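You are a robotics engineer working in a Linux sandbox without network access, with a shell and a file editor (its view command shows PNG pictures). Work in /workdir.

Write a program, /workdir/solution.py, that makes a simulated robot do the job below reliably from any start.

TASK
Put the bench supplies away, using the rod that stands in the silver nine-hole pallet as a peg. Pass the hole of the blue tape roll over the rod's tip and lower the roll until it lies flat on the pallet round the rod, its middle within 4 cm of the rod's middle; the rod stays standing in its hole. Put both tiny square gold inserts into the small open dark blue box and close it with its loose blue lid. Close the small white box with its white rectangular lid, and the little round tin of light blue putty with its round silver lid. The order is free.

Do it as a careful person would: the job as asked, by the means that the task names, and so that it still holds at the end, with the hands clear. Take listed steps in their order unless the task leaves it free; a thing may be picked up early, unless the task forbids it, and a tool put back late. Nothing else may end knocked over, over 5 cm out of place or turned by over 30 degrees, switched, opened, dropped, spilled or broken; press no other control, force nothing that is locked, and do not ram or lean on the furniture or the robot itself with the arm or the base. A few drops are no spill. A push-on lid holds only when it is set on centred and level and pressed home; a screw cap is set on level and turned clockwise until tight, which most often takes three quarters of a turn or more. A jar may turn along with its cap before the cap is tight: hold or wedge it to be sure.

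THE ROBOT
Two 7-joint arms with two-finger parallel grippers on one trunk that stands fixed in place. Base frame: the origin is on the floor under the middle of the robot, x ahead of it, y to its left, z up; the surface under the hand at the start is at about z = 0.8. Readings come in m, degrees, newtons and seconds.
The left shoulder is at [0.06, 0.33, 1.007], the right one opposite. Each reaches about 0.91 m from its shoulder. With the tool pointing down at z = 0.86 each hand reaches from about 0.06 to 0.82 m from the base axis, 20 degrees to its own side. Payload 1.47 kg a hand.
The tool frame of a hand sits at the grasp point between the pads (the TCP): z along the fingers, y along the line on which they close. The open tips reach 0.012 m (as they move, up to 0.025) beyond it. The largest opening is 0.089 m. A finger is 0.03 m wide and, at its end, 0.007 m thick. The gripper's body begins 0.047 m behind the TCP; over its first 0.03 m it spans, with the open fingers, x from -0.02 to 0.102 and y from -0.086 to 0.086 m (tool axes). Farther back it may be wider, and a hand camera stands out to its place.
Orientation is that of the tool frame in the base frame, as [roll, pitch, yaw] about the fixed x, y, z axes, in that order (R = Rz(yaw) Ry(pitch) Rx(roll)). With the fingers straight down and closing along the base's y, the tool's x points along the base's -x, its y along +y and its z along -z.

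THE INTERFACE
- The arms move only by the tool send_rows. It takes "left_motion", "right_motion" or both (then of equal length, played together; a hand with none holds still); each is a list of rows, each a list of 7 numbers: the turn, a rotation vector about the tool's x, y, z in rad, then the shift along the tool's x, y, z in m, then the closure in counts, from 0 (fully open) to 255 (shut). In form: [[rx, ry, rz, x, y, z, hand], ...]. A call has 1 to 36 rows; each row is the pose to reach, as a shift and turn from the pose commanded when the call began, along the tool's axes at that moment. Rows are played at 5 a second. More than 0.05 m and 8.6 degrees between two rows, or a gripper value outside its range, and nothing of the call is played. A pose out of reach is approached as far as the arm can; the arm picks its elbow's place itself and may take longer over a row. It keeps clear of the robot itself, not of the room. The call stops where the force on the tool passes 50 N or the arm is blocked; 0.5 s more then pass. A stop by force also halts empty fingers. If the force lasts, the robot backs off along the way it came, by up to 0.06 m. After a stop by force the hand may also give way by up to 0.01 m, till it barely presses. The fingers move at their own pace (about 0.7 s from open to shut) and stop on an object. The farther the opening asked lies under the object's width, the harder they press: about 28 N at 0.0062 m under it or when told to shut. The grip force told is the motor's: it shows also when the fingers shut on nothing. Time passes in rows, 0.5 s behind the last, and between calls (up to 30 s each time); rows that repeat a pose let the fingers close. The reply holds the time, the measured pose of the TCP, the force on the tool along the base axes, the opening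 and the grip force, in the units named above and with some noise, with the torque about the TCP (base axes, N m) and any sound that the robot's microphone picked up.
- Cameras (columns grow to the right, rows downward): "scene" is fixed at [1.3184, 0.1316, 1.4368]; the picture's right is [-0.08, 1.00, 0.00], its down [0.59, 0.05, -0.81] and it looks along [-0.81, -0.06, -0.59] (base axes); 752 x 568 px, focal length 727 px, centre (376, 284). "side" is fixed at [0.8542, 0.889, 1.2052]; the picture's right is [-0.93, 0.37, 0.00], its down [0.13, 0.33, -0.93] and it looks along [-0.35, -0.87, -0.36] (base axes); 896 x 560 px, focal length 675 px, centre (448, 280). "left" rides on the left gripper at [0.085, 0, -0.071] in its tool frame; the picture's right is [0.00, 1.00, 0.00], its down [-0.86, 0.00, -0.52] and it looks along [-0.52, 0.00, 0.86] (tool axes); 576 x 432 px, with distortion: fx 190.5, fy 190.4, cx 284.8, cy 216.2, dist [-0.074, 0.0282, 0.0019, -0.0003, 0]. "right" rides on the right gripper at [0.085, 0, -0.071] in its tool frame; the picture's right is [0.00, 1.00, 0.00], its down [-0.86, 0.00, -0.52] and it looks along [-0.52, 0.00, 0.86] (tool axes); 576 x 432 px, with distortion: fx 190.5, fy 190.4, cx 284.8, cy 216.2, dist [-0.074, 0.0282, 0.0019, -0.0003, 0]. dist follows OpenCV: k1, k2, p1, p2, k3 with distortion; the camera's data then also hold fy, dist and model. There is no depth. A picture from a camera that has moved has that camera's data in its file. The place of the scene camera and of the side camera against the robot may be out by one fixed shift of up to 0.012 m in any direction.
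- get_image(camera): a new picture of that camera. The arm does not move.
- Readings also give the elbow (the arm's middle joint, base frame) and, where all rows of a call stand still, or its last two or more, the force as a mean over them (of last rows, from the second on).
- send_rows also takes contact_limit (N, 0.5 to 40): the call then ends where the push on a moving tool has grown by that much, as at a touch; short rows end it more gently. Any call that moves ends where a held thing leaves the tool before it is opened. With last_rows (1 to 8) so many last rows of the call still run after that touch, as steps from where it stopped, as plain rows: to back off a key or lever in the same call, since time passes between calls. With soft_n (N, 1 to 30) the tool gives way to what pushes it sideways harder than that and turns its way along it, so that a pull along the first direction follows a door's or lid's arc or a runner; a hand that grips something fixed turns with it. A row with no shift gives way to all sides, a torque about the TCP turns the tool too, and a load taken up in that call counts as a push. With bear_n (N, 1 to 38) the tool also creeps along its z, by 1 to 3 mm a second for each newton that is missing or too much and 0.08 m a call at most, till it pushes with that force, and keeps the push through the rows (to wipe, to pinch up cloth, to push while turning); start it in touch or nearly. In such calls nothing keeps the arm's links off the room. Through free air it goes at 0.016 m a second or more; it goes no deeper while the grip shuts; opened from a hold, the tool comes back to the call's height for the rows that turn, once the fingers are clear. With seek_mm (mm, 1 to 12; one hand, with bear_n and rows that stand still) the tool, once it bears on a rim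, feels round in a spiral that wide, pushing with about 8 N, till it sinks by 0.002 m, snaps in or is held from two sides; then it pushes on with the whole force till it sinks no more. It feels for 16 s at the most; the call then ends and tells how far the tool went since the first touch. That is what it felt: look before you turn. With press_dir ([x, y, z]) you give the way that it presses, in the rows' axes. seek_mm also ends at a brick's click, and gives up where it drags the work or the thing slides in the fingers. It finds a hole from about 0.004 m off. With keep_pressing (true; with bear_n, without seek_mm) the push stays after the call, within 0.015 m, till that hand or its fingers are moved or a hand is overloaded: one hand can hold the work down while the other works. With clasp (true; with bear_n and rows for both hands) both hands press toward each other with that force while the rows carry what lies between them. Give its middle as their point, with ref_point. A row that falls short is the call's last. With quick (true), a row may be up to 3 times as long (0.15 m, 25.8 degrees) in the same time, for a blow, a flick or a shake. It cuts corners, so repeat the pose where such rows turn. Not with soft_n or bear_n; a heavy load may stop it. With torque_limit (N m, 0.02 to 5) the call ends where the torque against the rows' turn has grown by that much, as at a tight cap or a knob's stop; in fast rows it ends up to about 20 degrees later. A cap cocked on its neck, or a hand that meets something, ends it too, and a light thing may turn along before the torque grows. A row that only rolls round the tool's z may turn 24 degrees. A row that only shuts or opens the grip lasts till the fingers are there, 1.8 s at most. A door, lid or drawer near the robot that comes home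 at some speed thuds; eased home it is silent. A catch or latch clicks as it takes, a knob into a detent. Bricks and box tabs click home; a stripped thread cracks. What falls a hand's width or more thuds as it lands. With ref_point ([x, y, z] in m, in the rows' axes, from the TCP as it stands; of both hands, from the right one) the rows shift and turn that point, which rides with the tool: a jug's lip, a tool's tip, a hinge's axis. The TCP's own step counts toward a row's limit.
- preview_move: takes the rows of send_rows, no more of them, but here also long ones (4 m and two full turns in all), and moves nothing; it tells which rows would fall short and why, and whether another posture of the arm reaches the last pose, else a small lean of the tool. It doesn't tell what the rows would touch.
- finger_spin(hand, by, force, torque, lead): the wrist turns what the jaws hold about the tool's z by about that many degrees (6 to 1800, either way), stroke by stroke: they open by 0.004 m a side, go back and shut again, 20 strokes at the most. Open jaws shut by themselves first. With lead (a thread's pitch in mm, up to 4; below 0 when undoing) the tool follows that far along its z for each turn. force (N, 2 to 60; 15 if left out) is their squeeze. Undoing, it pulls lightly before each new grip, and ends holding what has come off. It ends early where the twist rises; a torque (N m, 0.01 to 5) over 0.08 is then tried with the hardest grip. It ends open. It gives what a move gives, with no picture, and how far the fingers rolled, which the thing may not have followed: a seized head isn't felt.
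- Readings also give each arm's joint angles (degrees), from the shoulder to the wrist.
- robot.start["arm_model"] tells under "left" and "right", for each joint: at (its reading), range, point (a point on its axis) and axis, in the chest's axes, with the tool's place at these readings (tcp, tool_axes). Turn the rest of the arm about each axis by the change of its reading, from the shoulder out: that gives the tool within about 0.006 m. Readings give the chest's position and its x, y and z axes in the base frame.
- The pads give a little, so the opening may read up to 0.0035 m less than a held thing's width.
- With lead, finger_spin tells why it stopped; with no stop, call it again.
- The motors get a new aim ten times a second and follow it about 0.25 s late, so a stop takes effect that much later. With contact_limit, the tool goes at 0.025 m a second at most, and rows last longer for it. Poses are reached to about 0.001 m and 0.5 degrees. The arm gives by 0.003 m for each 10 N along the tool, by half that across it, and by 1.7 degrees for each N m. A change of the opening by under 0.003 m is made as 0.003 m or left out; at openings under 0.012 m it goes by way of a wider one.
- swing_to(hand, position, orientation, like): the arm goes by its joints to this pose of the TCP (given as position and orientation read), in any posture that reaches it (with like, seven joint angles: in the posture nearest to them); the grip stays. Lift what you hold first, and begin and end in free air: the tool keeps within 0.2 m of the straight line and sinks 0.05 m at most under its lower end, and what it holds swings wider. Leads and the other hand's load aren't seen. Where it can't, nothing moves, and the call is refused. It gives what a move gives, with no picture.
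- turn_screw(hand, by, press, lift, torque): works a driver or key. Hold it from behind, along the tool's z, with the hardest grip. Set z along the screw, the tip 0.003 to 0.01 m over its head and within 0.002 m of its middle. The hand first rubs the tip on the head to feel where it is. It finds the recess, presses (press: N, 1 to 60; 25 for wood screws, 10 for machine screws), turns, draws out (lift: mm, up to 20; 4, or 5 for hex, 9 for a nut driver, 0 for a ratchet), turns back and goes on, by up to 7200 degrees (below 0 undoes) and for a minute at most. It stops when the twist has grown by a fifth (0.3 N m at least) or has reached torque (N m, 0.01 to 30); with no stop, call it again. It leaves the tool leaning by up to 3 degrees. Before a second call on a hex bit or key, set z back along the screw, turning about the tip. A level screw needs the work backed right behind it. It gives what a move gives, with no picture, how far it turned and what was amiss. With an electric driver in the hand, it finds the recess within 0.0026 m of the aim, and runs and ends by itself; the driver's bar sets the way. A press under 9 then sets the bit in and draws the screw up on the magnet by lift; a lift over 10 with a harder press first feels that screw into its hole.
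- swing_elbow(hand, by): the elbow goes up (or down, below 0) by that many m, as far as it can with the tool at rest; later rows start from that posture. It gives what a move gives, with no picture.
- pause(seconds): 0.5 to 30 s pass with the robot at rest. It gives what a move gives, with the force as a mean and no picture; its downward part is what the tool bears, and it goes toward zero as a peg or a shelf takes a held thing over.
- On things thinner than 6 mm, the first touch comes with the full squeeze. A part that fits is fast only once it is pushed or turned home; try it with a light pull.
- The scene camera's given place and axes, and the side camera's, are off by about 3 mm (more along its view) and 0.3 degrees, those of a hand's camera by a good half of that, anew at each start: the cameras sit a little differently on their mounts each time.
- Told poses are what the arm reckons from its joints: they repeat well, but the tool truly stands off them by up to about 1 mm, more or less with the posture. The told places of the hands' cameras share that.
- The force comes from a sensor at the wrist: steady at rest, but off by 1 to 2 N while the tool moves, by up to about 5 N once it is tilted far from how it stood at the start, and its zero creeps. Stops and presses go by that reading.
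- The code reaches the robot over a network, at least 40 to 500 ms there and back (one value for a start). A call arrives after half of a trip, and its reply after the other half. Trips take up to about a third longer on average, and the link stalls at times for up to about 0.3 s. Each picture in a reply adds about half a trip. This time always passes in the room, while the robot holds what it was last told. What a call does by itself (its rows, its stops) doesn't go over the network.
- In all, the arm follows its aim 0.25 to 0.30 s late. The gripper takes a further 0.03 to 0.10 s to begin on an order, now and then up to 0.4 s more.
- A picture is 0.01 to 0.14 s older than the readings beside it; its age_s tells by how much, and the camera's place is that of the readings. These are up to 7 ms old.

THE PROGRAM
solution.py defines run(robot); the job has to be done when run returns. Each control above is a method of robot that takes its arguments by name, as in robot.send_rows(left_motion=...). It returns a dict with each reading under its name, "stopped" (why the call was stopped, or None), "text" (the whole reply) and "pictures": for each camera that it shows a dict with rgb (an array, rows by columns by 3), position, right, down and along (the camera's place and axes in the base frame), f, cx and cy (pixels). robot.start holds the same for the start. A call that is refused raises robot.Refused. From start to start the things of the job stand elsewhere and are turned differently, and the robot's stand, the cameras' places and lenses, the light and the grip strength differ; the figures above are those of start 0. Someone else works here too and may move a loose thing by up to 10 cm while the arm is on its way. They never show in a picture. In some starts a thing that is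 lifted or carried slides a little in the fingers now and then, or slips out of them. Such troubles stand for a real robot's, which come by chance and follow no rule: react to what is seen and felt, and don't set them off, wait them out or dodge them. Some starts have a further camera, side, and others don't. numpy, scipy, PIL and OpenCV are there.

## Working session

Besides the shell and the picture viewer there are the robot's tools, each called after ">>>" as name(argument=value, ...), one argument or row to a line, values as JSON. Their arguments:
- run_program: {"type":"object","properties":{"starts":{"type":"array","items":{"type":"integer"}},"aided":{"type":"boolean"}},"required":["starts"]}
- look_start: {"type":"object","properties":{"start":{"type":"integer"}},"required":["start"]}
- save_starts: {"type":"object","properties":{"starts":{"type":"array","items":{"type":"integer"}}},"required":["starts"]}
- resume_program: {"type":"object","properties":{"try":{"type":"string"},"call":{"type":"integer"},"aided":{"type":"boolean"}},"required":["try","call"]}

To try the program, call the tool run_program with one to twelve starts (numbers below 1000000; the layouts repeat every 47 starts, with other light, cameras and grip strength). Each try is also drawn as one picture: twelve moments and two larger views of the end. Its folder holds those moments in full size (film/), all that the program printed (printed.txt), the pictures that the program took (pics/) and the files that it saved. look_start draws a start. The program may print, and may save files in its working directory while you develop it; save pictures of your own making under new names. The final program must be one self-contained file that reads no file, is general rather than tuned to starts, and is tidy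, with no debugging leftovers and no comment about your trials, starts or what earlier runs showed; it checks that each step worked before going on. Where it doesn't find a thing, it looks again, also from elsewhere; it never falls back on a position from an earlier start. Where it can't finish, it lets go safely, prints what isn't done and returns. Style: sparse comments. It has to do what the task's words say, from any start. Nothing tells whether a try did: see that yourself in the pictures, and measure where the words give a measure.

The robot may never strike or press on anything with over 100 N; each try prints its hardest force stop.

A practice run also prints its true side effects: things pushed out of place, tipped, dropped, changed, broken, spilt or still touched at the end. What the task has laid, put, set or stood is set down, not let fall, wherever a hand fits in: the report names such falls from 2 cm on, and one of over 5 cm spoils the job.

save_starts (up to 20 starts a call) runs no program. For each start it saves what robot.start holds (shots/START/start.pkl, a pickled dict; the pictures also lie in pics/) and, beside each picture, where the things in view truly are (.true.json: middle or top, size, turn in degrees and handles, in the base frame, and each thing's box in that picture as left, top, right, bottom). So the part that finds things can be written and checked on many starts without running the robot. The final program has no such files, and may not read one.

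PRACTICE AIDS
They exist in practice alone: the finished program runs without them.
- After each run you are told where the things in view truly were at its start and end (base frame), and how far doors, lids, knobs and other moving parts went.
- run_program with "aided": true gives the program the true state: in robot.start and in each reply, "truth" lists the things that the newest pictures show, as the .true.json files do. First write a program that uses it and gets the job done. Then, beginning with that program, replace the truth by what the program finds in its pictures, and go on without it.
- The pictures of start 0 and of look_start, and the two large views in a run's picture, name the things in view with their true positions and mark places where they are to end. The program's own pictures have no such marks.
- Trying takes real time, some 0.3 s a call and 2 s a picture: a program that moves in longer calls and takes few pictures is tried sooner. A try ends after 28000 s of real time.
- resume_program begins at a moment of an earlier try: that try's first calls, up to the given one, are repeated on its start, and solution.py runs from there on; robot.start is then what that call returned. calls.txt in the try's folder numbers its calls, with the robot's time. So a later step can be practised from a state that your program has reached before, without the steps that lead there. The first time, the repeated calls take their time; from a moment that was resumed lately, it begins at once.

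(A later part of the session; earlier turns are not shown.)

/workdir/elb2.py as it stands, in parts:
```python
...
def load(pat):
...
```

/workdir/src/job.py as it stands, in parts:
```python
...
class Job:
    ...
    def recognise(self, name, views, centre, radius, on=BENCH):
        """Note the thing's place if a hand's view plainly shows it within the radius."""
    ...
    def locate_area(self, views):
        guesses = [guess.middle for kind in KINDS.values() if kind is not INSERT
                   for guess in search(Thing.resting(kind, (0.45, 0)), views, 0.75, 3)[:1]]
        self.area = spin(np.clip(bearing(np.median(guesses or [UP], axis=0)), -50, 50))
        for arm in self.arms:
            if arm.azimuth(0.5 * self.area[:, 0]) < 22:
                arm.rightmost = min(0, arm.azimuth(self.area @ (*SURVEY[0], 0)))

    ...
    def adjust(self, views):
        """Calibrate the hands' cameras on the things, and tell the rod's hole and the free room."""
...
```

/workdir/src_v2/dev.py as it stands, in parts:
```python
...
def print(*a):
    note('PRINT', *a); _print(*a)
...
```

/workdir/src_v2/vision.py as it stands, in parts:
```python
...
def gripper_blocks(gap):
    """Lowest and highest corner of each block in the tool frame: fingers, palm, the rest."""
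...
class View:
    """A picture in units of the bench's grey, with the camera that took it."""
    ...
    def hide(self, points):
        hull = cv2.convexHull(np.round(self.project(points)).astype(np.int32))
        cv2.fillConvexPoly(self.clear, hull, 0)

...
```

```bash
cd /workdir && sed -n 1,420p src/job.py
```

```text
# ---------------------------------------------------------------- holds and places

CRUISE = BENCH + 0.06
OVER_ROD = BENCH + 0.16
RELEASE = 0.009
LEANS = (0, 8, 16, 24, 32, 42, 52)
MOST_LEAN = 58
EDGE_TIPS = ((20, -0.015), (32, -0.015), (45, -0.015))
FLAT_TIPS = ((0, 0), (0, 0.014), (0, -0.014), (8, -0.015))
WAY_WEIGHTS = (0.3, 0.3, 0.6, 1, 2, 3, 3, 3)  # each new look makes a change of plan dearer
TAPE_WALL, TAPE_GRIP = 0.0208, 0.0455  # as the flat pads take it, and how far from the middle
LIDS = {"white lid": ("white box", 0.01), "blue lid": ("blue box", 0.01),
        "tin lid": ("putty tin", 0.0045)}  # what it closes, and how deep it sinks over the rim


@dataclass(frozen=True, eq=False)
class Hold:
    held: Thing   # in the tool frame
    width: float
    spare: float  # from the finger tips down to the thing's underside
    cost: float

    @property
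    def opening(self):
        return self.width + (0.011 if self.held.kind is INSERT else 0.016)


@lru_cache(maxsize=None)
def holds(kind):
    """Ways to have a level thing between the finger tips."""
    spares = [kind.size[2] * (0.2 if kind.size[2] > 0.01 else 0.1)]
    if kind is TAPE:
        grips, spares = [(TAPE_WALL, 0, 0, side * TAPE_GRIP) for side in (1, -1)], [0.005, 0.011]
    elif kind is INSERT:
        grips = [(kind.size[0], 0, ahead, 0) for ahead in (0, 0.008, -0.008, 0.012, -0.012)]
    else:
        grips = [(kind.size[0], 90, 0, 0), (kind.size[1], 0, 0, 0)][:2 if kind.period else 1]
    ways = []
    for (width, yaw, ahead, beside), spare, lean in product(grips, spares, LEANS):
        pose = Pose(np.zeros(3), 0, lean)
        pad = pose.to_room(np.array(list(product(
            np.linspace(-0.015, 0.015, 61), [0], finger_reach(width) - np.linspace(0, 0.03, 61)))))
        lowest = pad[:, 2].min()
        centre = pad[pad[:, 2] < lowest + kind.size[2] - spare, 0].mean()
        thing = Thing.resting(kind, (centre + ahead, beside), yaw, lowest - spare)
        if not (ahead and lean):
            cost = (lean / 30) ** 2 + 50 * abs(ahead) + 10 * width + 150 * spare
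            ways.append(Hold(pose.take(thing), width, spare, cost))
    return ways


def levelling_lean(held):
    return np.degrees(np.arctan2(held.axes[0, 2], -held.axes[2, 2]))


def level_poses(arm, held, goal, askew=0):
    """Tool poses that have the held thing level, and placed and turned like the goal."""
    lean = levelling_lean(held)
    period = held.kind.period or 20
    heading = goal.yaw + askew - bearing(tool_axes(0, lean) @ held.axes[:, 0])
    heading = nearest_angle(heading if held.kind.period else 0, arm.azimuth(goal.middle), period)
    count = 180 // period
    return [Pose.bringing(held.middle, goal.middle, heading + k * period, lean)
            for k in range(-count, count + 1)]


def grasp_options(thing, arm, held):
    askew = (0, 14, -14, 28, -28, 40, -40) if thing.kind is INSERT else (0,)
    return [((turn / 20) ** 2, pose) for turn in askew
            for pose in level_poses(arm, held, thing, turn)]


def tilted_options(thing, arm, turn, width):
    """Grips along a nearly level line of the thing, the cheaper the better they can level it."""
    across, along, _ = (thing.axes @ spin(turn)).T
    heading = nearest_angle(bearing(across) + 90, arm.azimuth(thing.middle))
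    if thing.kind is TAPE:
        spots = [(0, side * TAPE_GRIP * across) for side in (1, -1)]
    else:
        length = sum(thing.kind.size[:2]) - width if thing.kind.period else 0
        spots = [(20 * share ** 2, share * length * along) for share in (0, 0.2, -0.2)]
    for (cost, spot), lean in product(spots, (*range(-36, 50, 12), MOST_LEAN)):
        pad = np.array([-0.01 * np.sin(np.radians(lean)), 0, finger_reach(width) - 0.008])
        pose = Pose.bringing(pad, thing.middle + spot, heading, lean)
        held = pose.take(thing)
        cost += (across[2] / 0.1) ** 2 + (lean / 50) ** 2 + (levelling_lean(held) / 25) ** 2
        cost += 200 * (0.05 - held.middle[2]) * (thing.tilt > 120)
        lowest = pose.to_room(gripper_points(width))[:, 2].min()
        yield cost, pose.lifted(max(thing.bottom + 0.001 - lowest, 0))


def laying_lean(held):
    """An overturned lid is stood on edge, or if it is round, tilted so that it tips over."""
    lean = levelling_lean(held)
    return np.clip(lean + 90 if lean < -100 and held.kind.period else lean, -54, MOST_LEAN)


def touch_options(point, arm, tips):
    """Poses that set the shut fingers' end on the point; tips are pairs of lean and tool x."""
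    return [((lean / 30) ** 2 + 20 * abs(x),
             Pose.bringing((x, 0, finger_reach(0)), point, arm.azimuth(point) + twist, lean))
            for (lean, x), twist in product(tips, range(-105, 106, 15))]


def lid_options(box, arm, held):
    goal = Thing.resting(held.kind, box.middle, box.yaw, box.top)
    return [(0, pose) for pose in level_poses(arm, held, goal)]


def insert_options(box, arm, held):
    """Over the middle of the box, with the finger tips as deep in its mouth as they fit."""
    options, fingers = [], gripper_points(0.022)
    first = nearest_angle(box.yaw, arm.azimuth(box.middle), 30)
    for turn, lean in product(range(-90, 91, 30), LEANS):
        pose = Pose.bringing(held.middle, box.middle, first + turn, lean)
        points = pose.to_room(np.r_[fingers, held.corners])
        pose = pose.lifted(lift_needed(points, [box], 0.002, over=0.001))
        fall = pose.to_room(held.middle)[2] - held.kind.size[2] / 2 - box.bottom - box.kind.wall
        if fall < 0.048:
            options.append((ramp(fall, 0.038, 0.048) ** 2 * 2, pose))
    return options


def tape_options(pallet, rod, arm, held):
    """Round the rod, and set in from it toward the middle of the pallet."""
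    inward, options = bearing(pallet.middle - rod.middle), []
    for turn in (0, 40, -40, 72, -72):
        place = rod.middle + spin(inward + turn)[:, 0] * (0.013 + 0.005 * abs(turn) / 72)
        goal = Thing.resting(TAPE, place, on=pallet.top)
        options += [((turn / 100) ** 2, pose) for pose in level_poses(arm, held, goal)]
    return options


# ---------------------------------------------------------------- the job

SURVEY = np.array([(0.5, -0.28), (0.7, -0.28), (0.7, -0.06),
                   (0.7, 0.16), (0.5, 0.16), (0.5, -0.06)])
AROUND = ((0, 0, 0), (0.04, 0.07, 50), (-0.08, 0, 0), (0.04, -0.07, -50))  # ahead, beside, twist


def mistakable(found, known):
    """Whether a sighting is rather a part of a known thing, or lies inside the blue box."""
    if found.kind is INSERT and known.kind is BLUE_BOX:
        return apart(found.middle, known.middle) < 0.02
    return (found.kind.tint == known.kind.tint and known.top > found.bottom + 0.003
            and apart(found.middle, known.middle) < 0.4 * (found.kind.size[0] + known.kind.size[0]))


class Job:
    def __init__(self, robot):
        self.robot = robot
        readings = dict(robot.start)
        self.arms = [Arm(robot, readings, name) for name in ("right", "left")]
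        self.things = {}
        self.rod_seat = None  # the pallet's turn and the hole
        self.area = None
        self.survey_shifts = [(0, 0), (0.1, 0.12), (-0.05, -0.04), (0.14, 0)] * 2
        self.known_bench = []
        self.blocked = []
        self.carried = {}  # each thing that has been in a hand, as it was when it left it
        self.origin = None  # where the last thing was taken from
        self.gold = 0
        self.put_away = set()

    @property
    def rods(self):
        """The rod, or as long as its hole isn't known, one for every hole."""
        pallet = self.things.get("pallet")
        if not pallet or not self.rod_seat:
            return [rod_in(pallet, hole) for hole in HOLES if pallet]
        yaw, hole = self.rod_seat
        return [rod_in(replace(pallet, axes=spin(nearest_angle(pallet.yaw, yaw, 90))), hole)]

    def obstacles(self, *but):
        return [thing for name, thing in self.things.items() if name not in but] + self.rods

    def inland(self, point):
        """How far the point lies inside the part of the bench where things have been seen."""
        return cv2.pointPolygonTest(cv2.convexHull(np.float32(self.known_bench)), point[:2], True)

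    # -------------------------------------------- getting about

    def clear_of_things(self, arm, pose, floor=BENCH, margin=0.015):
        points = pose.to_room(arm.body())
        return pose.lifted(max(0, lift_needed(points, self.obstacles(), margin, floor, 0.01)))

    def route(self, arm, goal):
        arm.keep_elbow_in()
        way = [arm.pose, *arm.pose.steps_to(goal, 0.025)]
        far = not arm.pose.near(goal, 0.06, 20)
        points = np.array([pose.to_room(arm.body(0.025)) for pose in way])
        lift = lift_needed(points, self.obstacles(), 0.025 if far else 0.012,
                           CRUISE if far else BENCH, 0.015 if far else 0.008)
        straight = np.array([pose.position[2] for pose in way])
        heights = ndimage.grey_dilation(straight + np.maximum(lift, 0),
                                        structure=np.array([-0.06, -0.03, 0, 0, 0, -0.03, -0.06]))
        over = [pose.lifted(by) for pose, by in zip(way, heights - straight)]
        arm.follow([*over, goal] if lift.max() > 0 else [goal])

    def rest(self, arm):
        if not arm.pose.near(arm.rest, 0.02, 10):
            if arm.pose.position[2] < 1.04:
                way = np.linspace(arm.pose.numbers, arm.rest.numbers, 3)[1]
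                self.route(arm, Pose(np.r_[way[:2], 1.08], *way[3:]))
            arm.swing_to_rest()

    def travel(self, arm, goal):
        for other in self.arms:
            if other is not arm:
                self.rest(other)
        self.route(arm, goal)

    # -------------------------------------------- finding things

    def nearest_arm(self, point):
        return min(self.arms, key=lambda arm: apart(arm.shoulder, point))

    def view_from_above(self, arm, point, twist=0, height=1.075):
        eye = self.area @ np.maximum(np.r_[point[:2], height] @ self.area, (0.4, -1, 0))
        lean = 0 if twist else 20
        for _ in range(90):
            pose = Pose.bringing(CAMERA, eye, arm.azimuth(eye) + twist, lean)
            if arm.stretch(pose) > 0.61:
                eye[:2] += 0.02 * (arm.shoulder - eye)[:2]
            elif arm.cramp(pose) and lean:
                lean -= 2
            elif arm.cramp(pose):
                eye[:2] -= 0.02 * (arm.shoulder - eye)[:2]
            elif arm.overhang(pose) > 3:
                eye = arm.shoulder + spin(1) @ (eye - arm.shoulder)
        floor = BENCH if self.rods else OVER_ROD
        self.travel(arm, self.clear_of_things(arm, pose, floor))
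        return arm.look()

    def fixed_views(self):
        return [View(self.robot.get_image(camera=camera)["pictures"][camera])
                for camera in ("scene", "side") if camera in self.robot.start["pictures"]]

    def distinct(self, name, sighting):
        return not any(mistakable(sighting, thing) for thing in self.obstacles(name))

    def seated(self, name, lid):
        box = name in LIDS and self.things.get(LIDS[name][0])
        return bool(box and apart(lid.middle, box.middle) < 0.005 and lid.tilt < 15
                    and lid.bottom < box.top - 0.003 < lid.top)

    def round_rod(self, tape):
        return bool(tape.kind is TAPE and len(self.rods) == 1 and tape.tilt <= 4
                    and abs(tape.bottom - self.rods[0].bottom) < 0.005
                    and apart(tape.middle, self.rods[0].middle) < 0.028)

    def candidates(self, name, views, centre, radius, on=BENCH):
        views = [view.without(self.obstacles(name), on) for view in views]
        return search(Thing.resting(KINDS[name], centre, on=on), views, radius)

    def recognise(self, name, views, centre, radius, on=BENCH):
        """Note the thing's place if a hand's view plainly shows it within the radius."""
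        for guess in self.candidates(name, views, centre, radius, on):
            found = confirm(guess, views, 0.8)
            if found and self.distinct(name, found):
                self.things[name] = found
                return True
        return False

    def locate_area(self, views):
        guesses = [guess.middle for kind in KINDS.values() if kind is not INSERT
                   for guess in search(Thing.resting(kind, (0.45, 0)), views, 0.75, 3)[:1]]
        self.area = spin(np.clip(bearing(np.median(guesses or [UP], axis=0)), -50, 50))
        for arm in self.arms:
            if arm.azimuth(0.5 * self.area[:, 0]) < 22:
                arm.rightmost = min(0, arm.azimuth(self.area @ (*SURVEY[0], 0)))

    def survey(self):
        """Look over the whole bench, from other places each time, for all that isn't known."""
        if not self.survey_shifts:
            return
        for arm in self.arms:
            arm.opening = GAPS[-1]
            self.rest(arm)
        views = self.fixed_views()
        if self.area is None:
            self.locate_area(views + [arm.look() for arm in self.arms])
        spots = (SURVEY + self.survey_shifts.pop(0)) @ self.area[:2, :2].T
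        for arm in self.arms:
            mine = [spot for spot in spots if self.nearest_arm(spot) is arm]
            views += [self.view_from_above(arm, spot) for spot in mine]
            if mine:
                middle = (np.mean(mine, axis=0) + 0.45 * self.area[:2, 0]) / 2
                views += [self.view_from_above(arm, middle, twist) for twist in (70, -70)]
        centre = 0.6 * self.area[:, 0]
        wanted = [name for name in KINDS if name not in {*self.things, *self.put_away}]
        for name in [name for name in wanted if not self.recognise(name, views, centre, 0.7)]:
            note("MISSING at first", name)  # DEV
            around = (self.carried[name].middle, 0.35) if name in self.carried else (centre, 0.65)
            for guess in self.candidates(name, views, *around)[:2]:
                if self.look_around(name, self.nearest_arm(guess.middle), guess.middle):
                    break
        self.adjust(views)
        note_things(self, "survey")  # DEV

    def adjust(self, views):
        """Calibrate the hands' cameras on the things, and tell the rod's hole and the free room."""
        marks = [thing for thing in self.things.values() if thing.flat_on_bench]
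        for arm in self.arms:
            calibrate(arm.mount, marks, [view for view in views if view.mount is arm.mount])
            arm.rightmost = min([arm.rightmost] + [arm.azimuth(mark.middle) for mark in marks])
        for name, thing in self.things.items():
            self.things[name] = confirm(thing, views, 0.8) or thing
        self.known_bench += [thing.middle[:2] for thing in self.things.values()]
        if "pallet" in self.things and "tape roll" not in self.carried:
            self.rod_seat = rod_seat(self.things["pallet"], views)

    def past_others(self, name, view):
        """The view less all that is taller than the thing, and whether that hides much of it."""
        thing = self.things[name]
        shown = view.without(self.obstacles(name), thing.top)
        return shown, np.mean(view.shows(thing.corners) - shown.shows(thing.corners)) > 0.3

    def notice(self, view, wanted=None):
        """Bring the things in view up to date; tells whether the wanted one is among them."""
        missed = []
        for name, thing in self.things.items():
            close = apart(thing.middle, view.eye) < 0.2 and view.shows(thing.corners).mean() > 0.8
            if close or name == wanted:
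                shown, screened = self.past_others(name, view)
                found = confirm(thing, [shown])
                self.things[name] = found or thing
                if not found and not screened:
                    missed.append(name)
        for name in list(missed):
            thing = self.things[name]
            if self.recognise(name, [view], thing.middle, 0.13, thing.bottom):
                note("moved", name, apart(thing.middle, self.things[name].middle))  # DEV
                missed.remove(name)
        return wanted not in missed

    def watch(self, arm, name):
        """Look until two sightings agree; tells whether they did without moving the hand."""
        for _ in range(6):
            before = self.things[name]
            if not self.notice(arm.look(), name):
                note("unseen", name)  # DEV
                self.find_again(name, arm)
                break
            if apart(before.middle, self.things[name].middle) < 0.003:
                return True
        return False

    def views_around(self, arm, place):
        """Look at a place from one side after another; gives the views so far each time."""
        views = []
        for ahead, beside, twist in AROUND:
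            eye = place + spin(arm.azimuth(place)) @ (ahead, beside, 0)
            views.append(self.view_from_above(arm, eye, twist, 1.04))
            self.notice(views[-1])
            yield views

    def look_around(self, name, arm, place):
        """Tells whether the thing was found near the place."""
        for views in self.views_around(arm, place):
            if name not in self.carried and self.recognise(name, views, place, 0.2):
                return True
        if name in self.carried:
            fits = [(merit - 0.3 * self.seated(name, fit), fit)
                    for merit, fit in fallen_fits(KINDS[name], views, place, self.obstacles())
                    if self.distinct(name, fit) or self.seated(name, fit)]
            if fits:
                self.things[name] = max(fits, key=lambda fit: fit[0])[1]
                note("refound", name, self.things[name].middle, self.things[name].tilt, self.things[name].match)  # DEV
        return name in self.things

    def find_again(self, name, arm):
        if not self.look_around(name, arm, self.things.pop(name).middle):
            raise Trouble(f"the {name} is not to be seen")

    def find(self, *names):
        if not all(name in self.things for name in names):
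            self.survey()
        for name in names:
            if name not in self.things:
                raise Trouble(f"the {name} was not found")

    def find_rod(self):
        place = self.things["pallet"].middle
        for views in self.views_around(self.nearest_arm(place), place):
            self.rod_seat = rod_seat(self.things["pallet"], views)
            if self.rod_seat and len(views) > 1:
                note_things(self, "rod")  # DEV
                return
        del self.things["pallet"]
        raise Trouble("the rod is not to be seen")

    # -------------------------------------------- choosing poses

    def cheapest(self, arm, options, gap, obstacles, way=0.0):
        """The best of the (cost, pose) options for reach, free room and, so weighted, the way."""
        other = next(other for other in self.arms if other is not arm)
        here, body, ranked = arm.pose, gripper_points(round(gap, 3)), []
        for cost, pose in options:
            cost += arm.strain(pose)
            cost += way * (apart(here.position, pose.position) > 0.08 or not here.near(pose, 1, 6))
            cost += 4 * ramp(apart(pose.position, other.rest.position), 0.28, 0.14) ** 2
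            cost += 3 * sum(pose.near(failed, 0.004, 10) for failed in self.blocked)
            ranked.append((cost, pose))
        best = (np.inf, None)
        for cost, pose in sorted(ranked, key=lambda option: option[0]):
            if cost >= best[0]:
                break
            points = pose.to_room(body)
            near = [thing for thing in obstacles if apart(thing.middle, pose.position) < 0.4]
            room = clearance(points, near)
            above = pose.lifted(max(lift_needed(points, near, 0.02, CRUISE, 0.015), 0.02))
            cost += 5 * ramp(room, 0.014, 0) ** 2 + 0.3 * arm.strain(above, 0.655)
            if room > 0.002 and cost < best[0]:
                best = (cost, pose)
        return best

    def choose_grasp(self, name, target, places, way):
```

```bash
cd /workdir && sed -n 421,820p src/job.py
```

```text
        """The arm, hold and pose that serve best both for taking the thing and for placing it."""
        thing, grasps, best = self.things[name], [], (np.inf, None)
        for arm, hold in product(self.arms, holds(KINDS[name])):
            cost, pose = self.cheapest(arm, grasp_options(thing, arm, hold.held), hold.opening,
                                       self.obstacles(name), way)
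            grasps.append((cost + hold.cost, arm, hold, pose))
        for cost, arm, hold, pose in sorted(grasps, key=lambda grasp: grasp[0]):
            if cost >= best[0]:
                break
            cost += self.cheapest(arm, places(arm, hold.held), hold.width + RELEASE,
                                  self.obstacles(name, target))[0]
            if cost < best[0]:
                best = (cost, (arm, hold, pose))
        return best[1]

    def bench_options(self, toward, arm, held):
        """Free places on the bench, the nearer to a point the better."""
        grid = np.mgrid[-0.2:0.21:0.04, -0.2:0.21:0.04].reshape(2, -1).T + toward[:2]
        free = [spot for spot in raised(grid, BENCH)
                if self.inland(spot) > 0.02
                and all(apart(spot, thing.middle) > 0.7 * (thing.kind.size[1] + held.kind.size[1])
                        for thing in self.things.values())]
        lean, body = laying_lean(held), gripper_points(0.04, 0.025)
        for spot in sorted(free, key=lambda spot: apart(spot, toward))[:16]:
            for twist in range(-90, 91, 45):
                pose = Pose.bringing(held.middle, spot, arm.azimuth(spot) + twist, lean)
                lowest = pose.to_room(np.r_[body, held.corners])[:, 2].min()
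                yield 20 * apart(spot, toward), pose.lifted(BENCH - lowest)

    # -------------------------------------------- taking and bringing

    def fetch(self, name, target, places):
        """Take the thing with a hand that can also place it, if need be by way of the other."""
        seen = False
        for way in WAY_WEIGHTS:
            grasp = self.choose_grasp(name, target, places, way)
            if not grasp:
                self.make_reachable(name, target)
                seen = False
                continue
            arm, hold, pose = grasp
            arm.opening = hold.opening
            height = 0.045 if arm.stretch(pose.lifted(0.045)) < 0.635 else 0.025
            above = self.clear_of_things(arm, pose.lifted(height))
            if seen and arm.pose.near(above, 0.02, 8):
                note("grasp", name, arm.name, pose.numbers, hold.width, hold.held.middle)  # DEV
                self.route(arm, above)
                self.take(name, arm, hold, pose)
                return arm
            self.travel(arm, above)
            seen = self.watch(arm, name)
        raise Trouble(f"the {name} could not be brought into view")

    def make_reachable(self, name, target):
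        """Slide a hemmed-in thing free, or pass it to the side of its place."""
        thing = self.things[name]
        giver, taker = (self.nearest_arm(self.things[end].middle) for end in (name, target or name))
        if clearance(thing.corners, self.obstacles(name)) < 0.025:
            self.slide_free(name)
        elif giver is taker:
            raise Trouble(f"no hand gets at the {name} and its place")
        else:
            middle = np.array([0.5, 0.05 * taker.side])
            self.set_down(name, self.fetch(name, None, partial(self.bench_options, middle)), middle)

    def take(self, name, arm, hold, pose):
        if arm.feel(pose.lifted(0.004)):
            self.give_up(pose, f"something is in the way at the {name}")
        before = self.things[name]
        shown, screened = self.past_others(name, arm.look())
        thing = before if screened else refine(before, [shown])
        note("   close", thing.match, thing.middle - before.middle, screened)  # DEV
        if not screened and (thing.match < 0.45 or apart(thing.middle, before.middle) > 0.005):
            self.give_up(pose, f"the {name} is not between the fingers")
        swing = finger_reach(hold.width) - finger_reach(arm.read("finger_gap"))
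        height = hold.spare + swing * np.cos(np.radians(pose.lean))
        pose = pose.shifted((thing.middle - before.middle) * [0.5, 0.5, 0])
        if arm.feel(pose.lifted(-height - 0.004), 0.001, 2.5):
            note("   touch", arm.pose.position[2] + height - pose.position[2])  # DEV
            pose = pose.lifted(arm.pose.position[2] + height - pose.position[2])
        arm.move(pose, 0.002)
        self.close_on(name, arm, pose, hold.width)
        arm.held = replace(hold.held, middle=np.r_[arm.held.middle[0], hold.held.middle[1:]])

    def close_on(self, name, arm, pose, width):
        arm.grip(0)
        note("   gap", arm.read("finger_gap"), "mount", arm.mount)  # DEV
        if not -0.004 < arm.read("finger_gap") - width < 0.006:
            self.carried[name] = self.things[name]
            self.give_up(pose, f"the fingers did not get the {name}")
        self.origin = self.things[name].middle
        arm.held = arm.pose.take(self.things.pop(name))

    def give_up(self, pose, why):
        self.blocked.append(pose)
        raise Trouble(why)

    def bring(self, arm, target, places, back, up):
        """Carry the load near its place; gives the pose for that as the target is seen now."""
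        seen = False
        for way in WAY_WEIGHTS:
            _, pose = self.cheapest(arm, places(arm, arm.held), arm.read("finger_gap") + RELEASE,
                                    self.obstacles(target), way)
            if not pose:
                raise Trouble(f"this hold does not get at the {target}")
            stand = self.clear_of_things(arm, self.lookout(arm, pose.lifted(up), back))
            if seen and arm.pose.near(stand, 0.015, 8):
                note("place", target, pose.numbers, "held", arm.held.middle, arm.held.match)  # DEV
                note_place(self, arm, target)  # DEV
                return pose
            self.travel(arm, stand)
            seen = self.watch(arm, target)
        raise Trouble(f"the {target} could not be brought into view")

    def lookout(self, arm, pose, back):
        """The pose drawn back, or else aside so that the load stays over the bench."""
        poses = [pose.shifted(-back * spin(pose.heading + turn)[:, 0])
                 for turn in (0, 35, -35, 65, -65, 90, -90)]
        return max(poses, key=lambda pose: min(self.inland(pose.to_room(arm.held.middle)), -0.01))

    def let_go(self, name, arm):
        self.things[name] = self.carried[name] = arm.pose.carry(arm.held)
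        self.withdraw(arm)

    def withdraw(self, arm):
        if arm.gripping:
            arm.grip(min(arm.read("finger_gap") + RELEASE, GAPS[-1]))
        arm.move(self.clear_of_things(arm, arm.pose.lifted(0.015), CRUISE), 0.015)

    def set_down(self, name, arm, toward):
        for _ in range(3):
            _, pose = self.cheapest(arm, self.bench_options(toward, arm, arm.held),
                                    arm.read("finger_gap") + RELEASE, self.obstacles())
            if not pose:
                break
            note("set down", name, pose.numbers, pose.heading - arm.azimuth(pose.position))  # DEV
            self.travel(arm, self.clear_of_things(arm, pose, CRUISE))
            if not arm.feel(pose.lifted(0.01)):
                break
            self.blocked.append(pose)
        self.lower_and_let_go(name, arm)

    def lower_and_let_go(self, name, arm):
        body = arm.body()
        housing = arm.pose.to_room(body[body[:, 2] < -0.05])[:, 2].min()
        room = min(arm.pose.carry(arm.held).bottom + 0.01, housing - 0.003) - BENCH
        arm.feel(arm.pose.lifted(-room), 0.0015)
        self.let_go(name, arm)
        laid = self.things[name]
        self.things[name] = Thing.resting(laid.kind, laid.middle, laid.yaw)

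    def recover(self, name):
        """Leave both hands empty and clear, and know where the thing is."""
        put_back = partial(self.set_down, toward=self.origin)
        for arm in self.arms:
            for put_down in (put_back, put_back, self.lower_and_let_go):
                if arm.held and arm.gripping:
                    with suppress(Trouble, self.robot.Refused):
                        put_down(name, arm)
            if arm.held and not arm.gripping:
                load, arm.held = arm.pose.carry(arm.held), None
                self.things[name] = Thing.resting(load.kind, load.middle, load.yaw)
                self.carried[name] = load
            if not arm.held and not arm.pose.near(arm.rest, 0.02, 10):
                self.withdraw(arm)

    # -------------------------------------------- things that have fallen

    def put_right(self, name):
        """See to it that a thing that has been handled lies flat and the right way up."""
        if name not in self.carried:
            return
        for _ in range(6):
            arm = self.nearest_arm(self.things[name].middle)
            arm.opening = GAPS[-1]
            self.find_again(name, arm)
            thing = self.things[name]
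            if self.seated(name, thing) or self.round_rod(thing):
                return
            overturned = thing.axes[:, 2] @ self.carried[name].axes[:, 2] < 0
            if thing.flat_on_bench:
                overturned = name in LIDS and self.hollow_side_up(name)
                if not overturned:
                    return
            if overturned:
                self.things[name] = replace(thing, axes=thing.axes * [1, -1, -1])
            self.set_down(name, self.take_tilted(name), thing.middle)
        raise Trouble(f"the {name} does not come to lie flat")

    def hollow_side_up(self, name):
        arm, height = self.touch_top(name)
        self.withdraw(arm)
        return height < -0.0025

    def touch_top(self, name, tips=EDGE_TIPS, beside=0 * UP):
        """Set shut fingers on a thing; gives the arm and how far over its top they stop."""
        thing = self.things[name]
        point = np.r_[thing.middle[:2], thing.top] + beside
        around = [other for other in self.obstacles(name) if other.top > thing.top - 0.001]
        (_, pose), arm = min(((self.cheapest(arm, touch_options(point, arm, tips), 0, around), arm)
                              for arm in self.arms), key=lambda choice: choice[0][0])
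        if not pose:
            raise Trouble(f"no finger gets at the {name}")
        self.travel(arm, self.clear_of_things(arm, pose.lifted(0.02)))
        arm.grip(0)
        if not arm.feel(pose.lifted(0.005)):
            arm.feel(pose.lifted(-0.006), 0.001)
        note("touch top", name, pose.lean, arm.pose.position[2] - pose.position[2])  # DEV
        return arm, arm.pose.position[2] - pose.position[2]

    def slide_free(self, name):
        """Draw a thing away from its neighbours, under the finger tips."""
        def room(way):
            return min(self.inland(thing.middle + 0.03 * way), 0) + sum(
                other.aside(thing.corners + share * way).clip(max=0.03).mean()
                for other, share in product(self.obstacles(name), (0.01, 0.02, 0.03)))

        thing = self.things[name]
        way = max(raised(circle(2, 24), 0), key=room)
        reach = TAPE_GRIP if thing.kind is TAPE else 0.15 * thing.kind.size[0]
        arm, height = self.touch_top(name, FLAT_TIPS + EDGE_TIPS, reach * way)
        if abs(height) < 0.003:
            arm.press(5, 0.03 * way)
        note("slide", name, way, height)  # DEV
        self.withdraw(arm)
        self.find_again(name, arm)

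    def take_tilted(self, name):
        thing, choices = self.things[name], []
        play = 0.026 if thing.kind is TAPE else RELEASE
        around = [other for other in self.obstacles(name) if other.top > thing.bottom + 0.004]
        for arm, turn in product(self.arms, range(0, 360, 90 if thing.kind.period else 10)):
            width = TAPE_WALL if thing.kind is TAPE else thing.kind.size[turn // 90 % 2]
            options = tilted_options(thing, arm, turn, width)
            choices.append((*self.cheapest(arm, options, width + play, around), arm, width))
        _, pose, arm, width = min(choices, key=lambda choice: choice[0])
        if not pose:
            raise Trouble(f"no hand gets at the {name}")
        note("grasp tilted", name, arm.name, pose.numbers, width, thing.tilt, levelling_lean(pose.take(thing)))  # DEV
        arm.opening = width + play
        back = pose.shifted(-0.04 * pose.axes[:, 2])
        self.travel(arm, self.clear_of_things(arm, back))
        if arm.feel(back) or arm.feel(pose, 0.003) and not arm.pose.near(pose, 0.004, 3):
            self.give_up(pose, f"something is in the way at the {name}")
        self.close_on(name, arm, pose, width)
        arm.move(self.clear_of_things(arm, pose, CRUISE, 0.6 * thing.kind.size[0]), 0.02)
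        return arm

    # -------------------------------------------- the steps

    def put_lid_on(self, name):
        target, depth = LIDS[name]
        self.find(name, target)
        self.put_right(name)
        snapped = not self.seated(name, self.things[name]) and self.lay_lid_on(name, target, depth)
        if not snapped:
            self.press_home(name, self.things[target], depth)
        del self.things[target]
        self.put_away |= {name, target}

    def lay_lid_on(self, name, target, depth):
        """Tells whether the lid was heard to snap home."""
        def places(arm, held):
            return lid_options(self.things[target], arm, held)

        arm = self.fetch(name, target, places)
        for _ in range(4):
            on_rim = self.bring(arm, target, places, 0.06, 0.02)
            self.route(arm, self.clear_of_things(arm, on_rim.lifted(0.02)))
            entered, snapped = self.seat(arm, on_rim, depth)
            if entered:
                self.let_go(name, arm)
                return snapped
            arm.move(arm.pose.lifted(depth + 0.012), 0.005)
            if not arm.held.match:
                break
        raise Trouble(f"the {name} does not go on")

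    def seat(self, arm, on_rim, depth):
        """Lower the lid, feel for the fit and press; tells whether it entered and snapped."""
        def sunk():
            note("lid sunk", on_rim.position[2] - arm.pose.position[2])  # DEV
            return (on_rim.position[2] - arm.pose.position[2]) / depth

        if arm.feel(on_rim.lifted(0.005)) or not arm.feel(on_rim.lifted(-depth - 0.004), 0.001):
            note("lid missed", on_rim.position[2] - arm.pose.position[2])  # DEV
            return False, False
        snapped = sunk() < 0.4 and arm.press(14, seek_mm=3)
        snapped = snapped or sunk() > 0.28 and any(arm.press(force) for force in (12, 18))
        return snapped or sunk() > 0.4, snapped

    def press_home(self, name, box, depth):
        """Press the lid's middle with shut fingers, and feel that it lies as low as shut."""
        lid = self.things[name]
        self.things[name] = Thing.resting(lid.kind, lid.middle, lid.yaw, box.top - depth)
        arm, height = self.touch_top(name)
        home = -0.004 < height < 0.9 * depth and (arm.press(28) or height < 0.002)
        note("press home", height, home)  # DEV
        self.withdraw(arm)
        if height <= -0.004:
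            del self.things[name]
        if not home:
            raise Trouble(f"the {name} is not shut")

    def put_insert_in(self, name):
        if name in self.things or name not in self.carried:
            self.lay_insert_in(name)
        self.find("blue box")
        place = self.things["blue box"].middle
        view = self.view_from_above(self.nearest_arm(place), place, height=1.0)
        self.notice(view, "blue box")
        box, released = self.things["blue box"], self.carried[name]
        before, self.gold = self.gold, gold_inside(box, view)
        in_mouth = apart(released.middle, box.middle) < 0.008 and released.bottom < box.top + 0.003
        note("gold", self.gold, in_mouth)  # DEV
        inside = self.gold > 0.02 + (0 if in_mouth else before)  # one may cover the other
        if not self.recognise(name, [view], place, 0.15) and not inside:
            self.survey()
        if name in self.things or not inside and apart(released.middle, place) > 0.06:
            raise Trouble(f"the {name} is not in the box")
        self.put_away.add(name)

    def lay_insert_in(self, name):
        def places(arm, held):
            return insert_options(self.things["blue box"], arm, held)

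        self.find(name, "blue box")
        self.put_right(name)
        arm = self.fetch(name, "blue box", places)
        for _ in range(4):
            pose = self.bring(arm, "blue box", places, 0.015, 0.025)
            self.route(arm, self.clear_of_things(arm, pose.lifted(0.02)))
            arm.feel(pose, 0.002, 2.5)
            box = refine(self.things["blue box"], [arm.look()])
            note("insert", arm.pose.position[2] - pose.position[2], arm.pose.to_room(arm.held.middle) - box.middle, box.match)  # DEV
            if (box.match > 0.5 and arm.pose.near(pose, 0.004, 3)
                    and apart(box.middle, arm.pose.to_room(arm.held.middle)) < 0.004):
                self.let_go(name, arm)
                del self.things[name]
                return
            arm.move(arm.pose.lifted(0.025), 0.01)
        raise Trouble(f"the {name} could not be brought over the box")

    def put_tape_on(self, name):
        self.find(name, "pallet")
        if not self.round_rod(self.things[name]):
            self.put_right(name)
        if not self.round_rod(self.things[name]):
            self.lay_tape_on(name)
        place = self.things[name].middle
        arm = min(self.arms, key=lambda arm: np.linalg.norm(arm.pose.position - place))
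        self.things[name] = Thing.resting(TAPE, place, on=self.things["pallet"].top)
        if not self.notice(self.view_from_above(arm, place), name):
            self.find_again(name, arm)
        if not self.round_rod(self.things[name]):
            raise Trouble(f"the {name} does not lie round the rod")
        self.put_away.add(name)

    def lay_tape_on(self, name):
        def places(arm, held):
            return tape_options(self.things["pallet"], self.rods[0], arm, held)

        self.find_rod()
        arm = self.fetch(name, "pallet", places)
        for _ in range(3):
            pose = self.bring(arm, "pallet", places, 0, 0.097)
            arm.move(pose.lifted(0.092))
            if not arm.feel(pose.lifted(0.015)) and arm.feel(pose.lifted(-0.01), 0.0015):
                break
            note("tape missed", arm.pose.position[2] - pose.position[2])  # DEV
            arm.move(pose.lifted(0.097), 0.015)
        else:
            raise Trouble(f"the {name} does not go over the rod")
        note("tape", arm.pose.position[2] - pose.position[2], "pallet", self.things["pallet"].match)  # DEV
        self.let_go(name, arm)

    def attempt(self, step, name):
        try:
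            step(name)
            note("DONE", name)  # DEV
        except (Trouble, self.robot.Refused) as trouble:
            print(f"{name}: {trouble}")
            with suppress(Trouble, self.robot.Refused):
                self.recover(name)


def run(robot):
    job = Job(robot)
    inserts = {"first insert", "second insert"}
    steps = {"white lid": job.put_lid_on, "tin lid": job.put_lid_on,
             "first insert": job.put_insert_in, "second insert": job.put_insert_in,
             "blue lid": job.put_lid_on, "tape roll": job.put_tape_on}
    for _, name, _ in product(range(3), steps, range(4)):
        if name not in job.put_away and (name != "blue lid" or inserts <= job.put_away):
            job.attempt(steps[name], name)
    for arm in job.arms:
        with suppress(Trouble, robot.Refused):
            job.rest(arm)
    left = [name for name in steps if name not in job.put_away]
    print("Not done: " + ", ".join(left) if left else "All is put away.")
```

```bash
cd /workdir && cat runs/038_start188/pics/048_left.json; echo; cat runs/038_start188/pics/004_scene.json; echo; cat data.py | head -60; nproc; free -g; ulimit -a | head -20; ls -la --time-style=full-iso runs/038_start188 runs/038_start200 runs/038_start191 | head -50; ls -la --time-style=full-iso runs/038_start188/pics | tail -5; ls -la --time-style=full-iso runs/038_start200/pics | tail -5
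```

```text
{"position": [0.4988, 0.1664, 1.0745], "right": [-1.0, -0.0005, -0.0021], "down": [-0.0015, 0.8573, 0.5149], "along": [0.0015, 0.5149, -0.8573], "f": 190.5, "cx": 284.8, "cy": 216.2, "fy": 190.4, "dist": [-0.074, 0.0282, 0.0019, -0.0003, 0], "model": "radial", "age_s": 0.045}
{"position": [1.2583, 0.5688, 1.2109], "right": [-0.5916, 0.8062, 0.0], "down": [0.3049, 0.2237, -0.9257], "along": [-0.7463, -0.5477, -0.3782], "f": 655.4, "cx": 376.0, "cy": 284.0, "age_s": 0.035}
import pickle,glob,json,numpy as np
NAMES={'masking tape':'tape','aluminium rod pallet':'pallet','square carbide insert':'insert','insert box':'blue box','label box':'white box','putty tin':'tin','putty tin lid':'tin lid','insert box lid':'blue lid','label box lid':'white lid','carbide rod blank':'rod'}
def runs(pat='runs/00[67]_*'):
    for d in sorted(glob.glob(pat)):
        yield d,pickle.load(open(d+'/log.pkl','rb'))
def truth(entries):
    T={}
    for tag,c,r in entries:
        for t in r['truth']:
            n=NAMES.get(t['name'],t['name'])
            if n=='insert':
                if not any(np.linalg.norm(np.subtract(t['centre'],u['centre']))<0.004 for u in T.get(n,[])): T.setdefault(n,[]).append(t)
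            else: T[n]=[t]
    return T
2
               total        used        free      shared  buff/cache   available
Mem:               3           0           3           0           0           3
Swap:              0           0           0
real-time non-blocking time  (microseconds, -R) unlimited
core file size              (blocks, -c) 0
data seg size               (kbytes, -d) unlimited
scheduling priority                 (-e) 0
file size                   (blocks, -f) unlimited
pending signals                     (-i) 15873
max locked memory           (kbytes, -l) 8192
max memory size             (kbytes, -m) unlimited
open files                          (-n) 20000
pipe size                (512 bytes, -p) 8
POSIX message queues         (bytes, -q) 819200
real-time priority                  (-r) 0
stack size                  (kbytes, -s) 8192
cpu time                   (seconds, -t) unlimited
max user processes                  (-u) 15873
virtual memory              (kbytes, -v) unlimited
file locks                          (-x) unlimited
runs/038_start188:
total 1408
drwxr-xr-x   4 agent agent    4096 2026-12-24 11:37:38.321645265 +0000 .
drwxr-xr-x 164 agent agent    4096 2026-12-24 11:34:15.057654393 +0000 ..
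-rw-r--r--   1 agent agent     732 1970-01-01 00:00:00.000000000 +0000 calls.txt
drwxr-xr-x   2 agent agent    4096 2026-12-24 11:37:38.301645266 +0000 film
-rw-r--r--   1 agent agent 1336943 1970-01-01 00:00:00.000000000 +0000 film.png
drwxr-xr-x   2 agent agent    4096 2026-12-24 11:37:26.845645780 +0000 pics
-rw-r--r--   1 agent agent       0 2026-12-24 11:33:22.864783034 +0000 printed.txt
-rw-r--r--   1 agent agent   77843 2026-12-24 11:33:22.358937949 +0000 solution.py

runs/038_start191:
total 1396
drwxr-xr-x   4 agent agent    4096 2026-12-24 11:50:37.813610259 +0000 .
drwxr-xr-x 164 agent agent    4096 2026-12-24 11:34:15.057654393 +0000 ..
-rw-r--r--   1 agent agent    3786 1970-01-01 00:00:00.000000000 +0000 calls.txt
drwxr-xr-x   2 agent agent    4096 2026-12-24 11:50:37.753610261 +0000 film
-rw-r--r--   1 agent agent 1322911 1970-01-01 00:00:00.000000000 +0000 film.png
drwxr-xr-x   2 agent agent    4096 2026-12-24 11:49:56.749612103 +0000 pics
-rw-r--r--   1 agent agent      17 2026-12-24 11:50:01.713611880 +0000 printed.txt
-rw-r--r--   1 agent agent   77843 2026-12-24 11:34:15.075792230 +0000 solution.py

runs/038_start200:
total 1456
drwxr-xr-x   4 agent agent    4096 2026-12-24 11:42:53.845631095 +0000 .
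drwxr-xr-x 164 agent agent    4096 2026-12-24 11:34:15.057654393 +0000 ..
-rw-r--r--   1 agent agent     734 1970-01-01 00:00:00.000000000 +0000 calls.txt
drwxr-xr-x   2 agent agent    4096 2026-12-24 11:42:53.529631109 +0000 film
-rw-r--r--   1 agent agent 1385997 1970-01-01 00:00:00.000000000 +0000 film.png
drwxr-xr-x   2 agent agent    4096 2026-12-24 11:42:41.645631643 +0000 pics
-rw-r--r--   1 agent agent       0 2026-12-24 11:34:01.601654998 +0000 printed.txt
-rw-r--r--   1 agent agent   77843 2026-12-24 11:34:01.086141953 +0000 solution.py
-rw-r--r-- 1 agent agent 336138 1970-01-01 00:00:00.000000000 +0000 040_left.png
-rw-r--r-- 1 agent agent    278 1970-01-01 00:00:00.000000000 +0000 044_left.json
-rw-r--r-- 1 agent agent 337581 1970-01-01 00:00:00.000000000 +0000 044_left.png
-rw-r--r-- 1 agent agent    276 1970-01-01 00:00:00.000000000 +0000 048_left.json
-rw-r--r-- 1 agent agent 339184 1970-01-01 00:00:00.000000000 +0000 048_left.png
-rw-r--r-- 1 agent agent 336823 1970-01-01 00:00:00.000000000 +0000 042_left.png
-rw-r--r-- 1 agent agent    281 1970-01-01 00:00:00.000000000 +0000 046_left.json
-rw-r--r-- 1 agent agent 345642 1970-01-01 00:00:00.000000000 +0000 046_left.png
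-rw-r--r-- 1 agent agent    274 1970-01-01 00:00:00.000000000 +0000 050_left.json
-rw-r--r-- 1 agent agent 353430 1970-01-01 00:00:00.000000000 +0000 050_left.png
```

View /workdir/runs/038_start189/film.png

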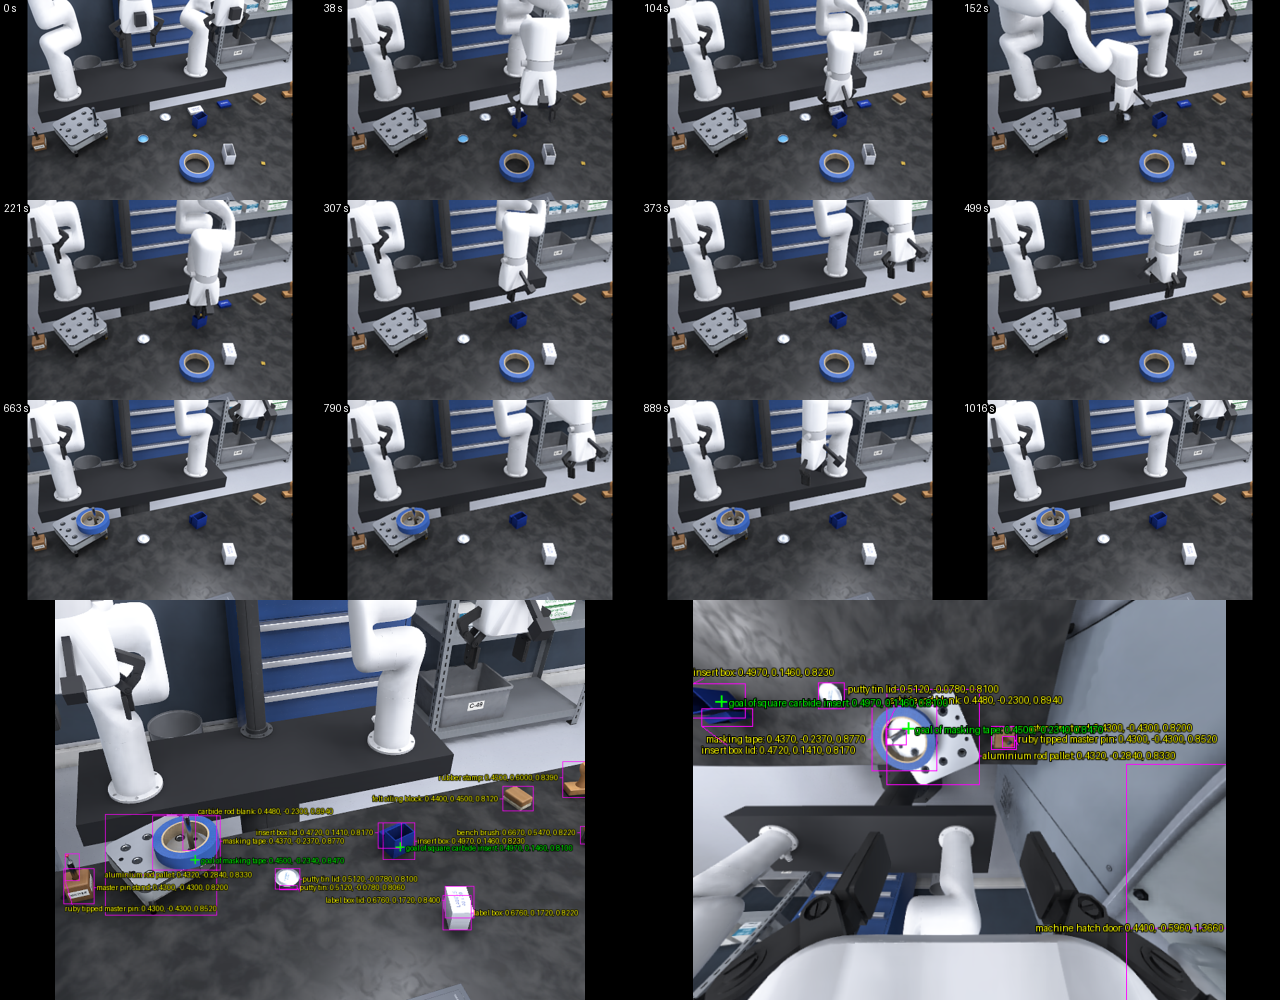

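```bash
cd /workdir && cat > rp.py <<'EOF'
import sys,glob,json,numpy as np,time,resource,importlib
from PIL import Image
from itertools import product
def pic(f):
    p={k:(np.array(v,float) if isinstance(v,list) else v) for k,v in json.load(open(f[:-4]+'.json')).items()}
    p['rgb']=np.array(Image.open(f).convert('RGB')); return p
def tool(S,p):
    c=np.array([[0,1,0],[-0.857,0,-0.515],[-0.515,0,0.857]]).T
    R=np.array([p['right'],p['down'],p['along']]).T@c.T
    return p['position']-R@S.CAMERA,R
def view(S,job,f,gap=0.0888):
    p=pic(f); cam=f[:-4].split('_')[-1]
    if cam in('scene','side'): return S.View(p)
    arm=next(a for a in job.arms if a.name==cam)
    v=S.View(p,arm.mount); t,R=tool(S,p)
    for b in S.gripper_blocks(gap)[:9]: v.hide(np.array(list(product(*b.T)))@R.T+t)
    return v
class Rb: start={'chest position':np.array([0,0,1.007])}
def survey(S,d,n=14):
    job=S.Job(Rb())
    fs=[f for f in sorted(glob.glob(d+'/pics/*.png')) if '/000_' not in f]
    n-=not any('side' in f for f in fs[:2])
    views=[view(S,job,f) for f in fs[:n]]
    job.locate_area(views[:n-10])
    c=.6*job.area[:,0]
    miss=[k for k in S.KINDS if not job.recognise(k,views,c,.7)]
    job.adjust(views)
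    return job,miss,fs[n:]
if __name__=='__main__':
    S=importlib.import_module(sys.argv[1])
    print('base MB',resource.getrusage(0).ru_maxrss/1024)
    for d in sys.argv[2:]:
        t=time.process_time(); job,miss,_=survey(S,d)
        print(d,'missing',miss,'rod',job.rod_seat,'cpu %.1f'%(time.process_time()-t),'peak MB',resource.getrusage(0).ru_maxrss/1024)
EOF
python3 rp.py solution runs/038_start188 runs/038_start200
```

```text
base MB 80.91796875
runs/038_start188 missing [] rod (np.float64(76.30032046336564), array([ 0.042, -0.042])) cpu 24.0 peak MB 506.85546875
runs/038_start200 missing [] rod (np.float64(59.12645530777219), array([0.042, 0.042])) cpu 18.5 peak MB 520.94921875
```

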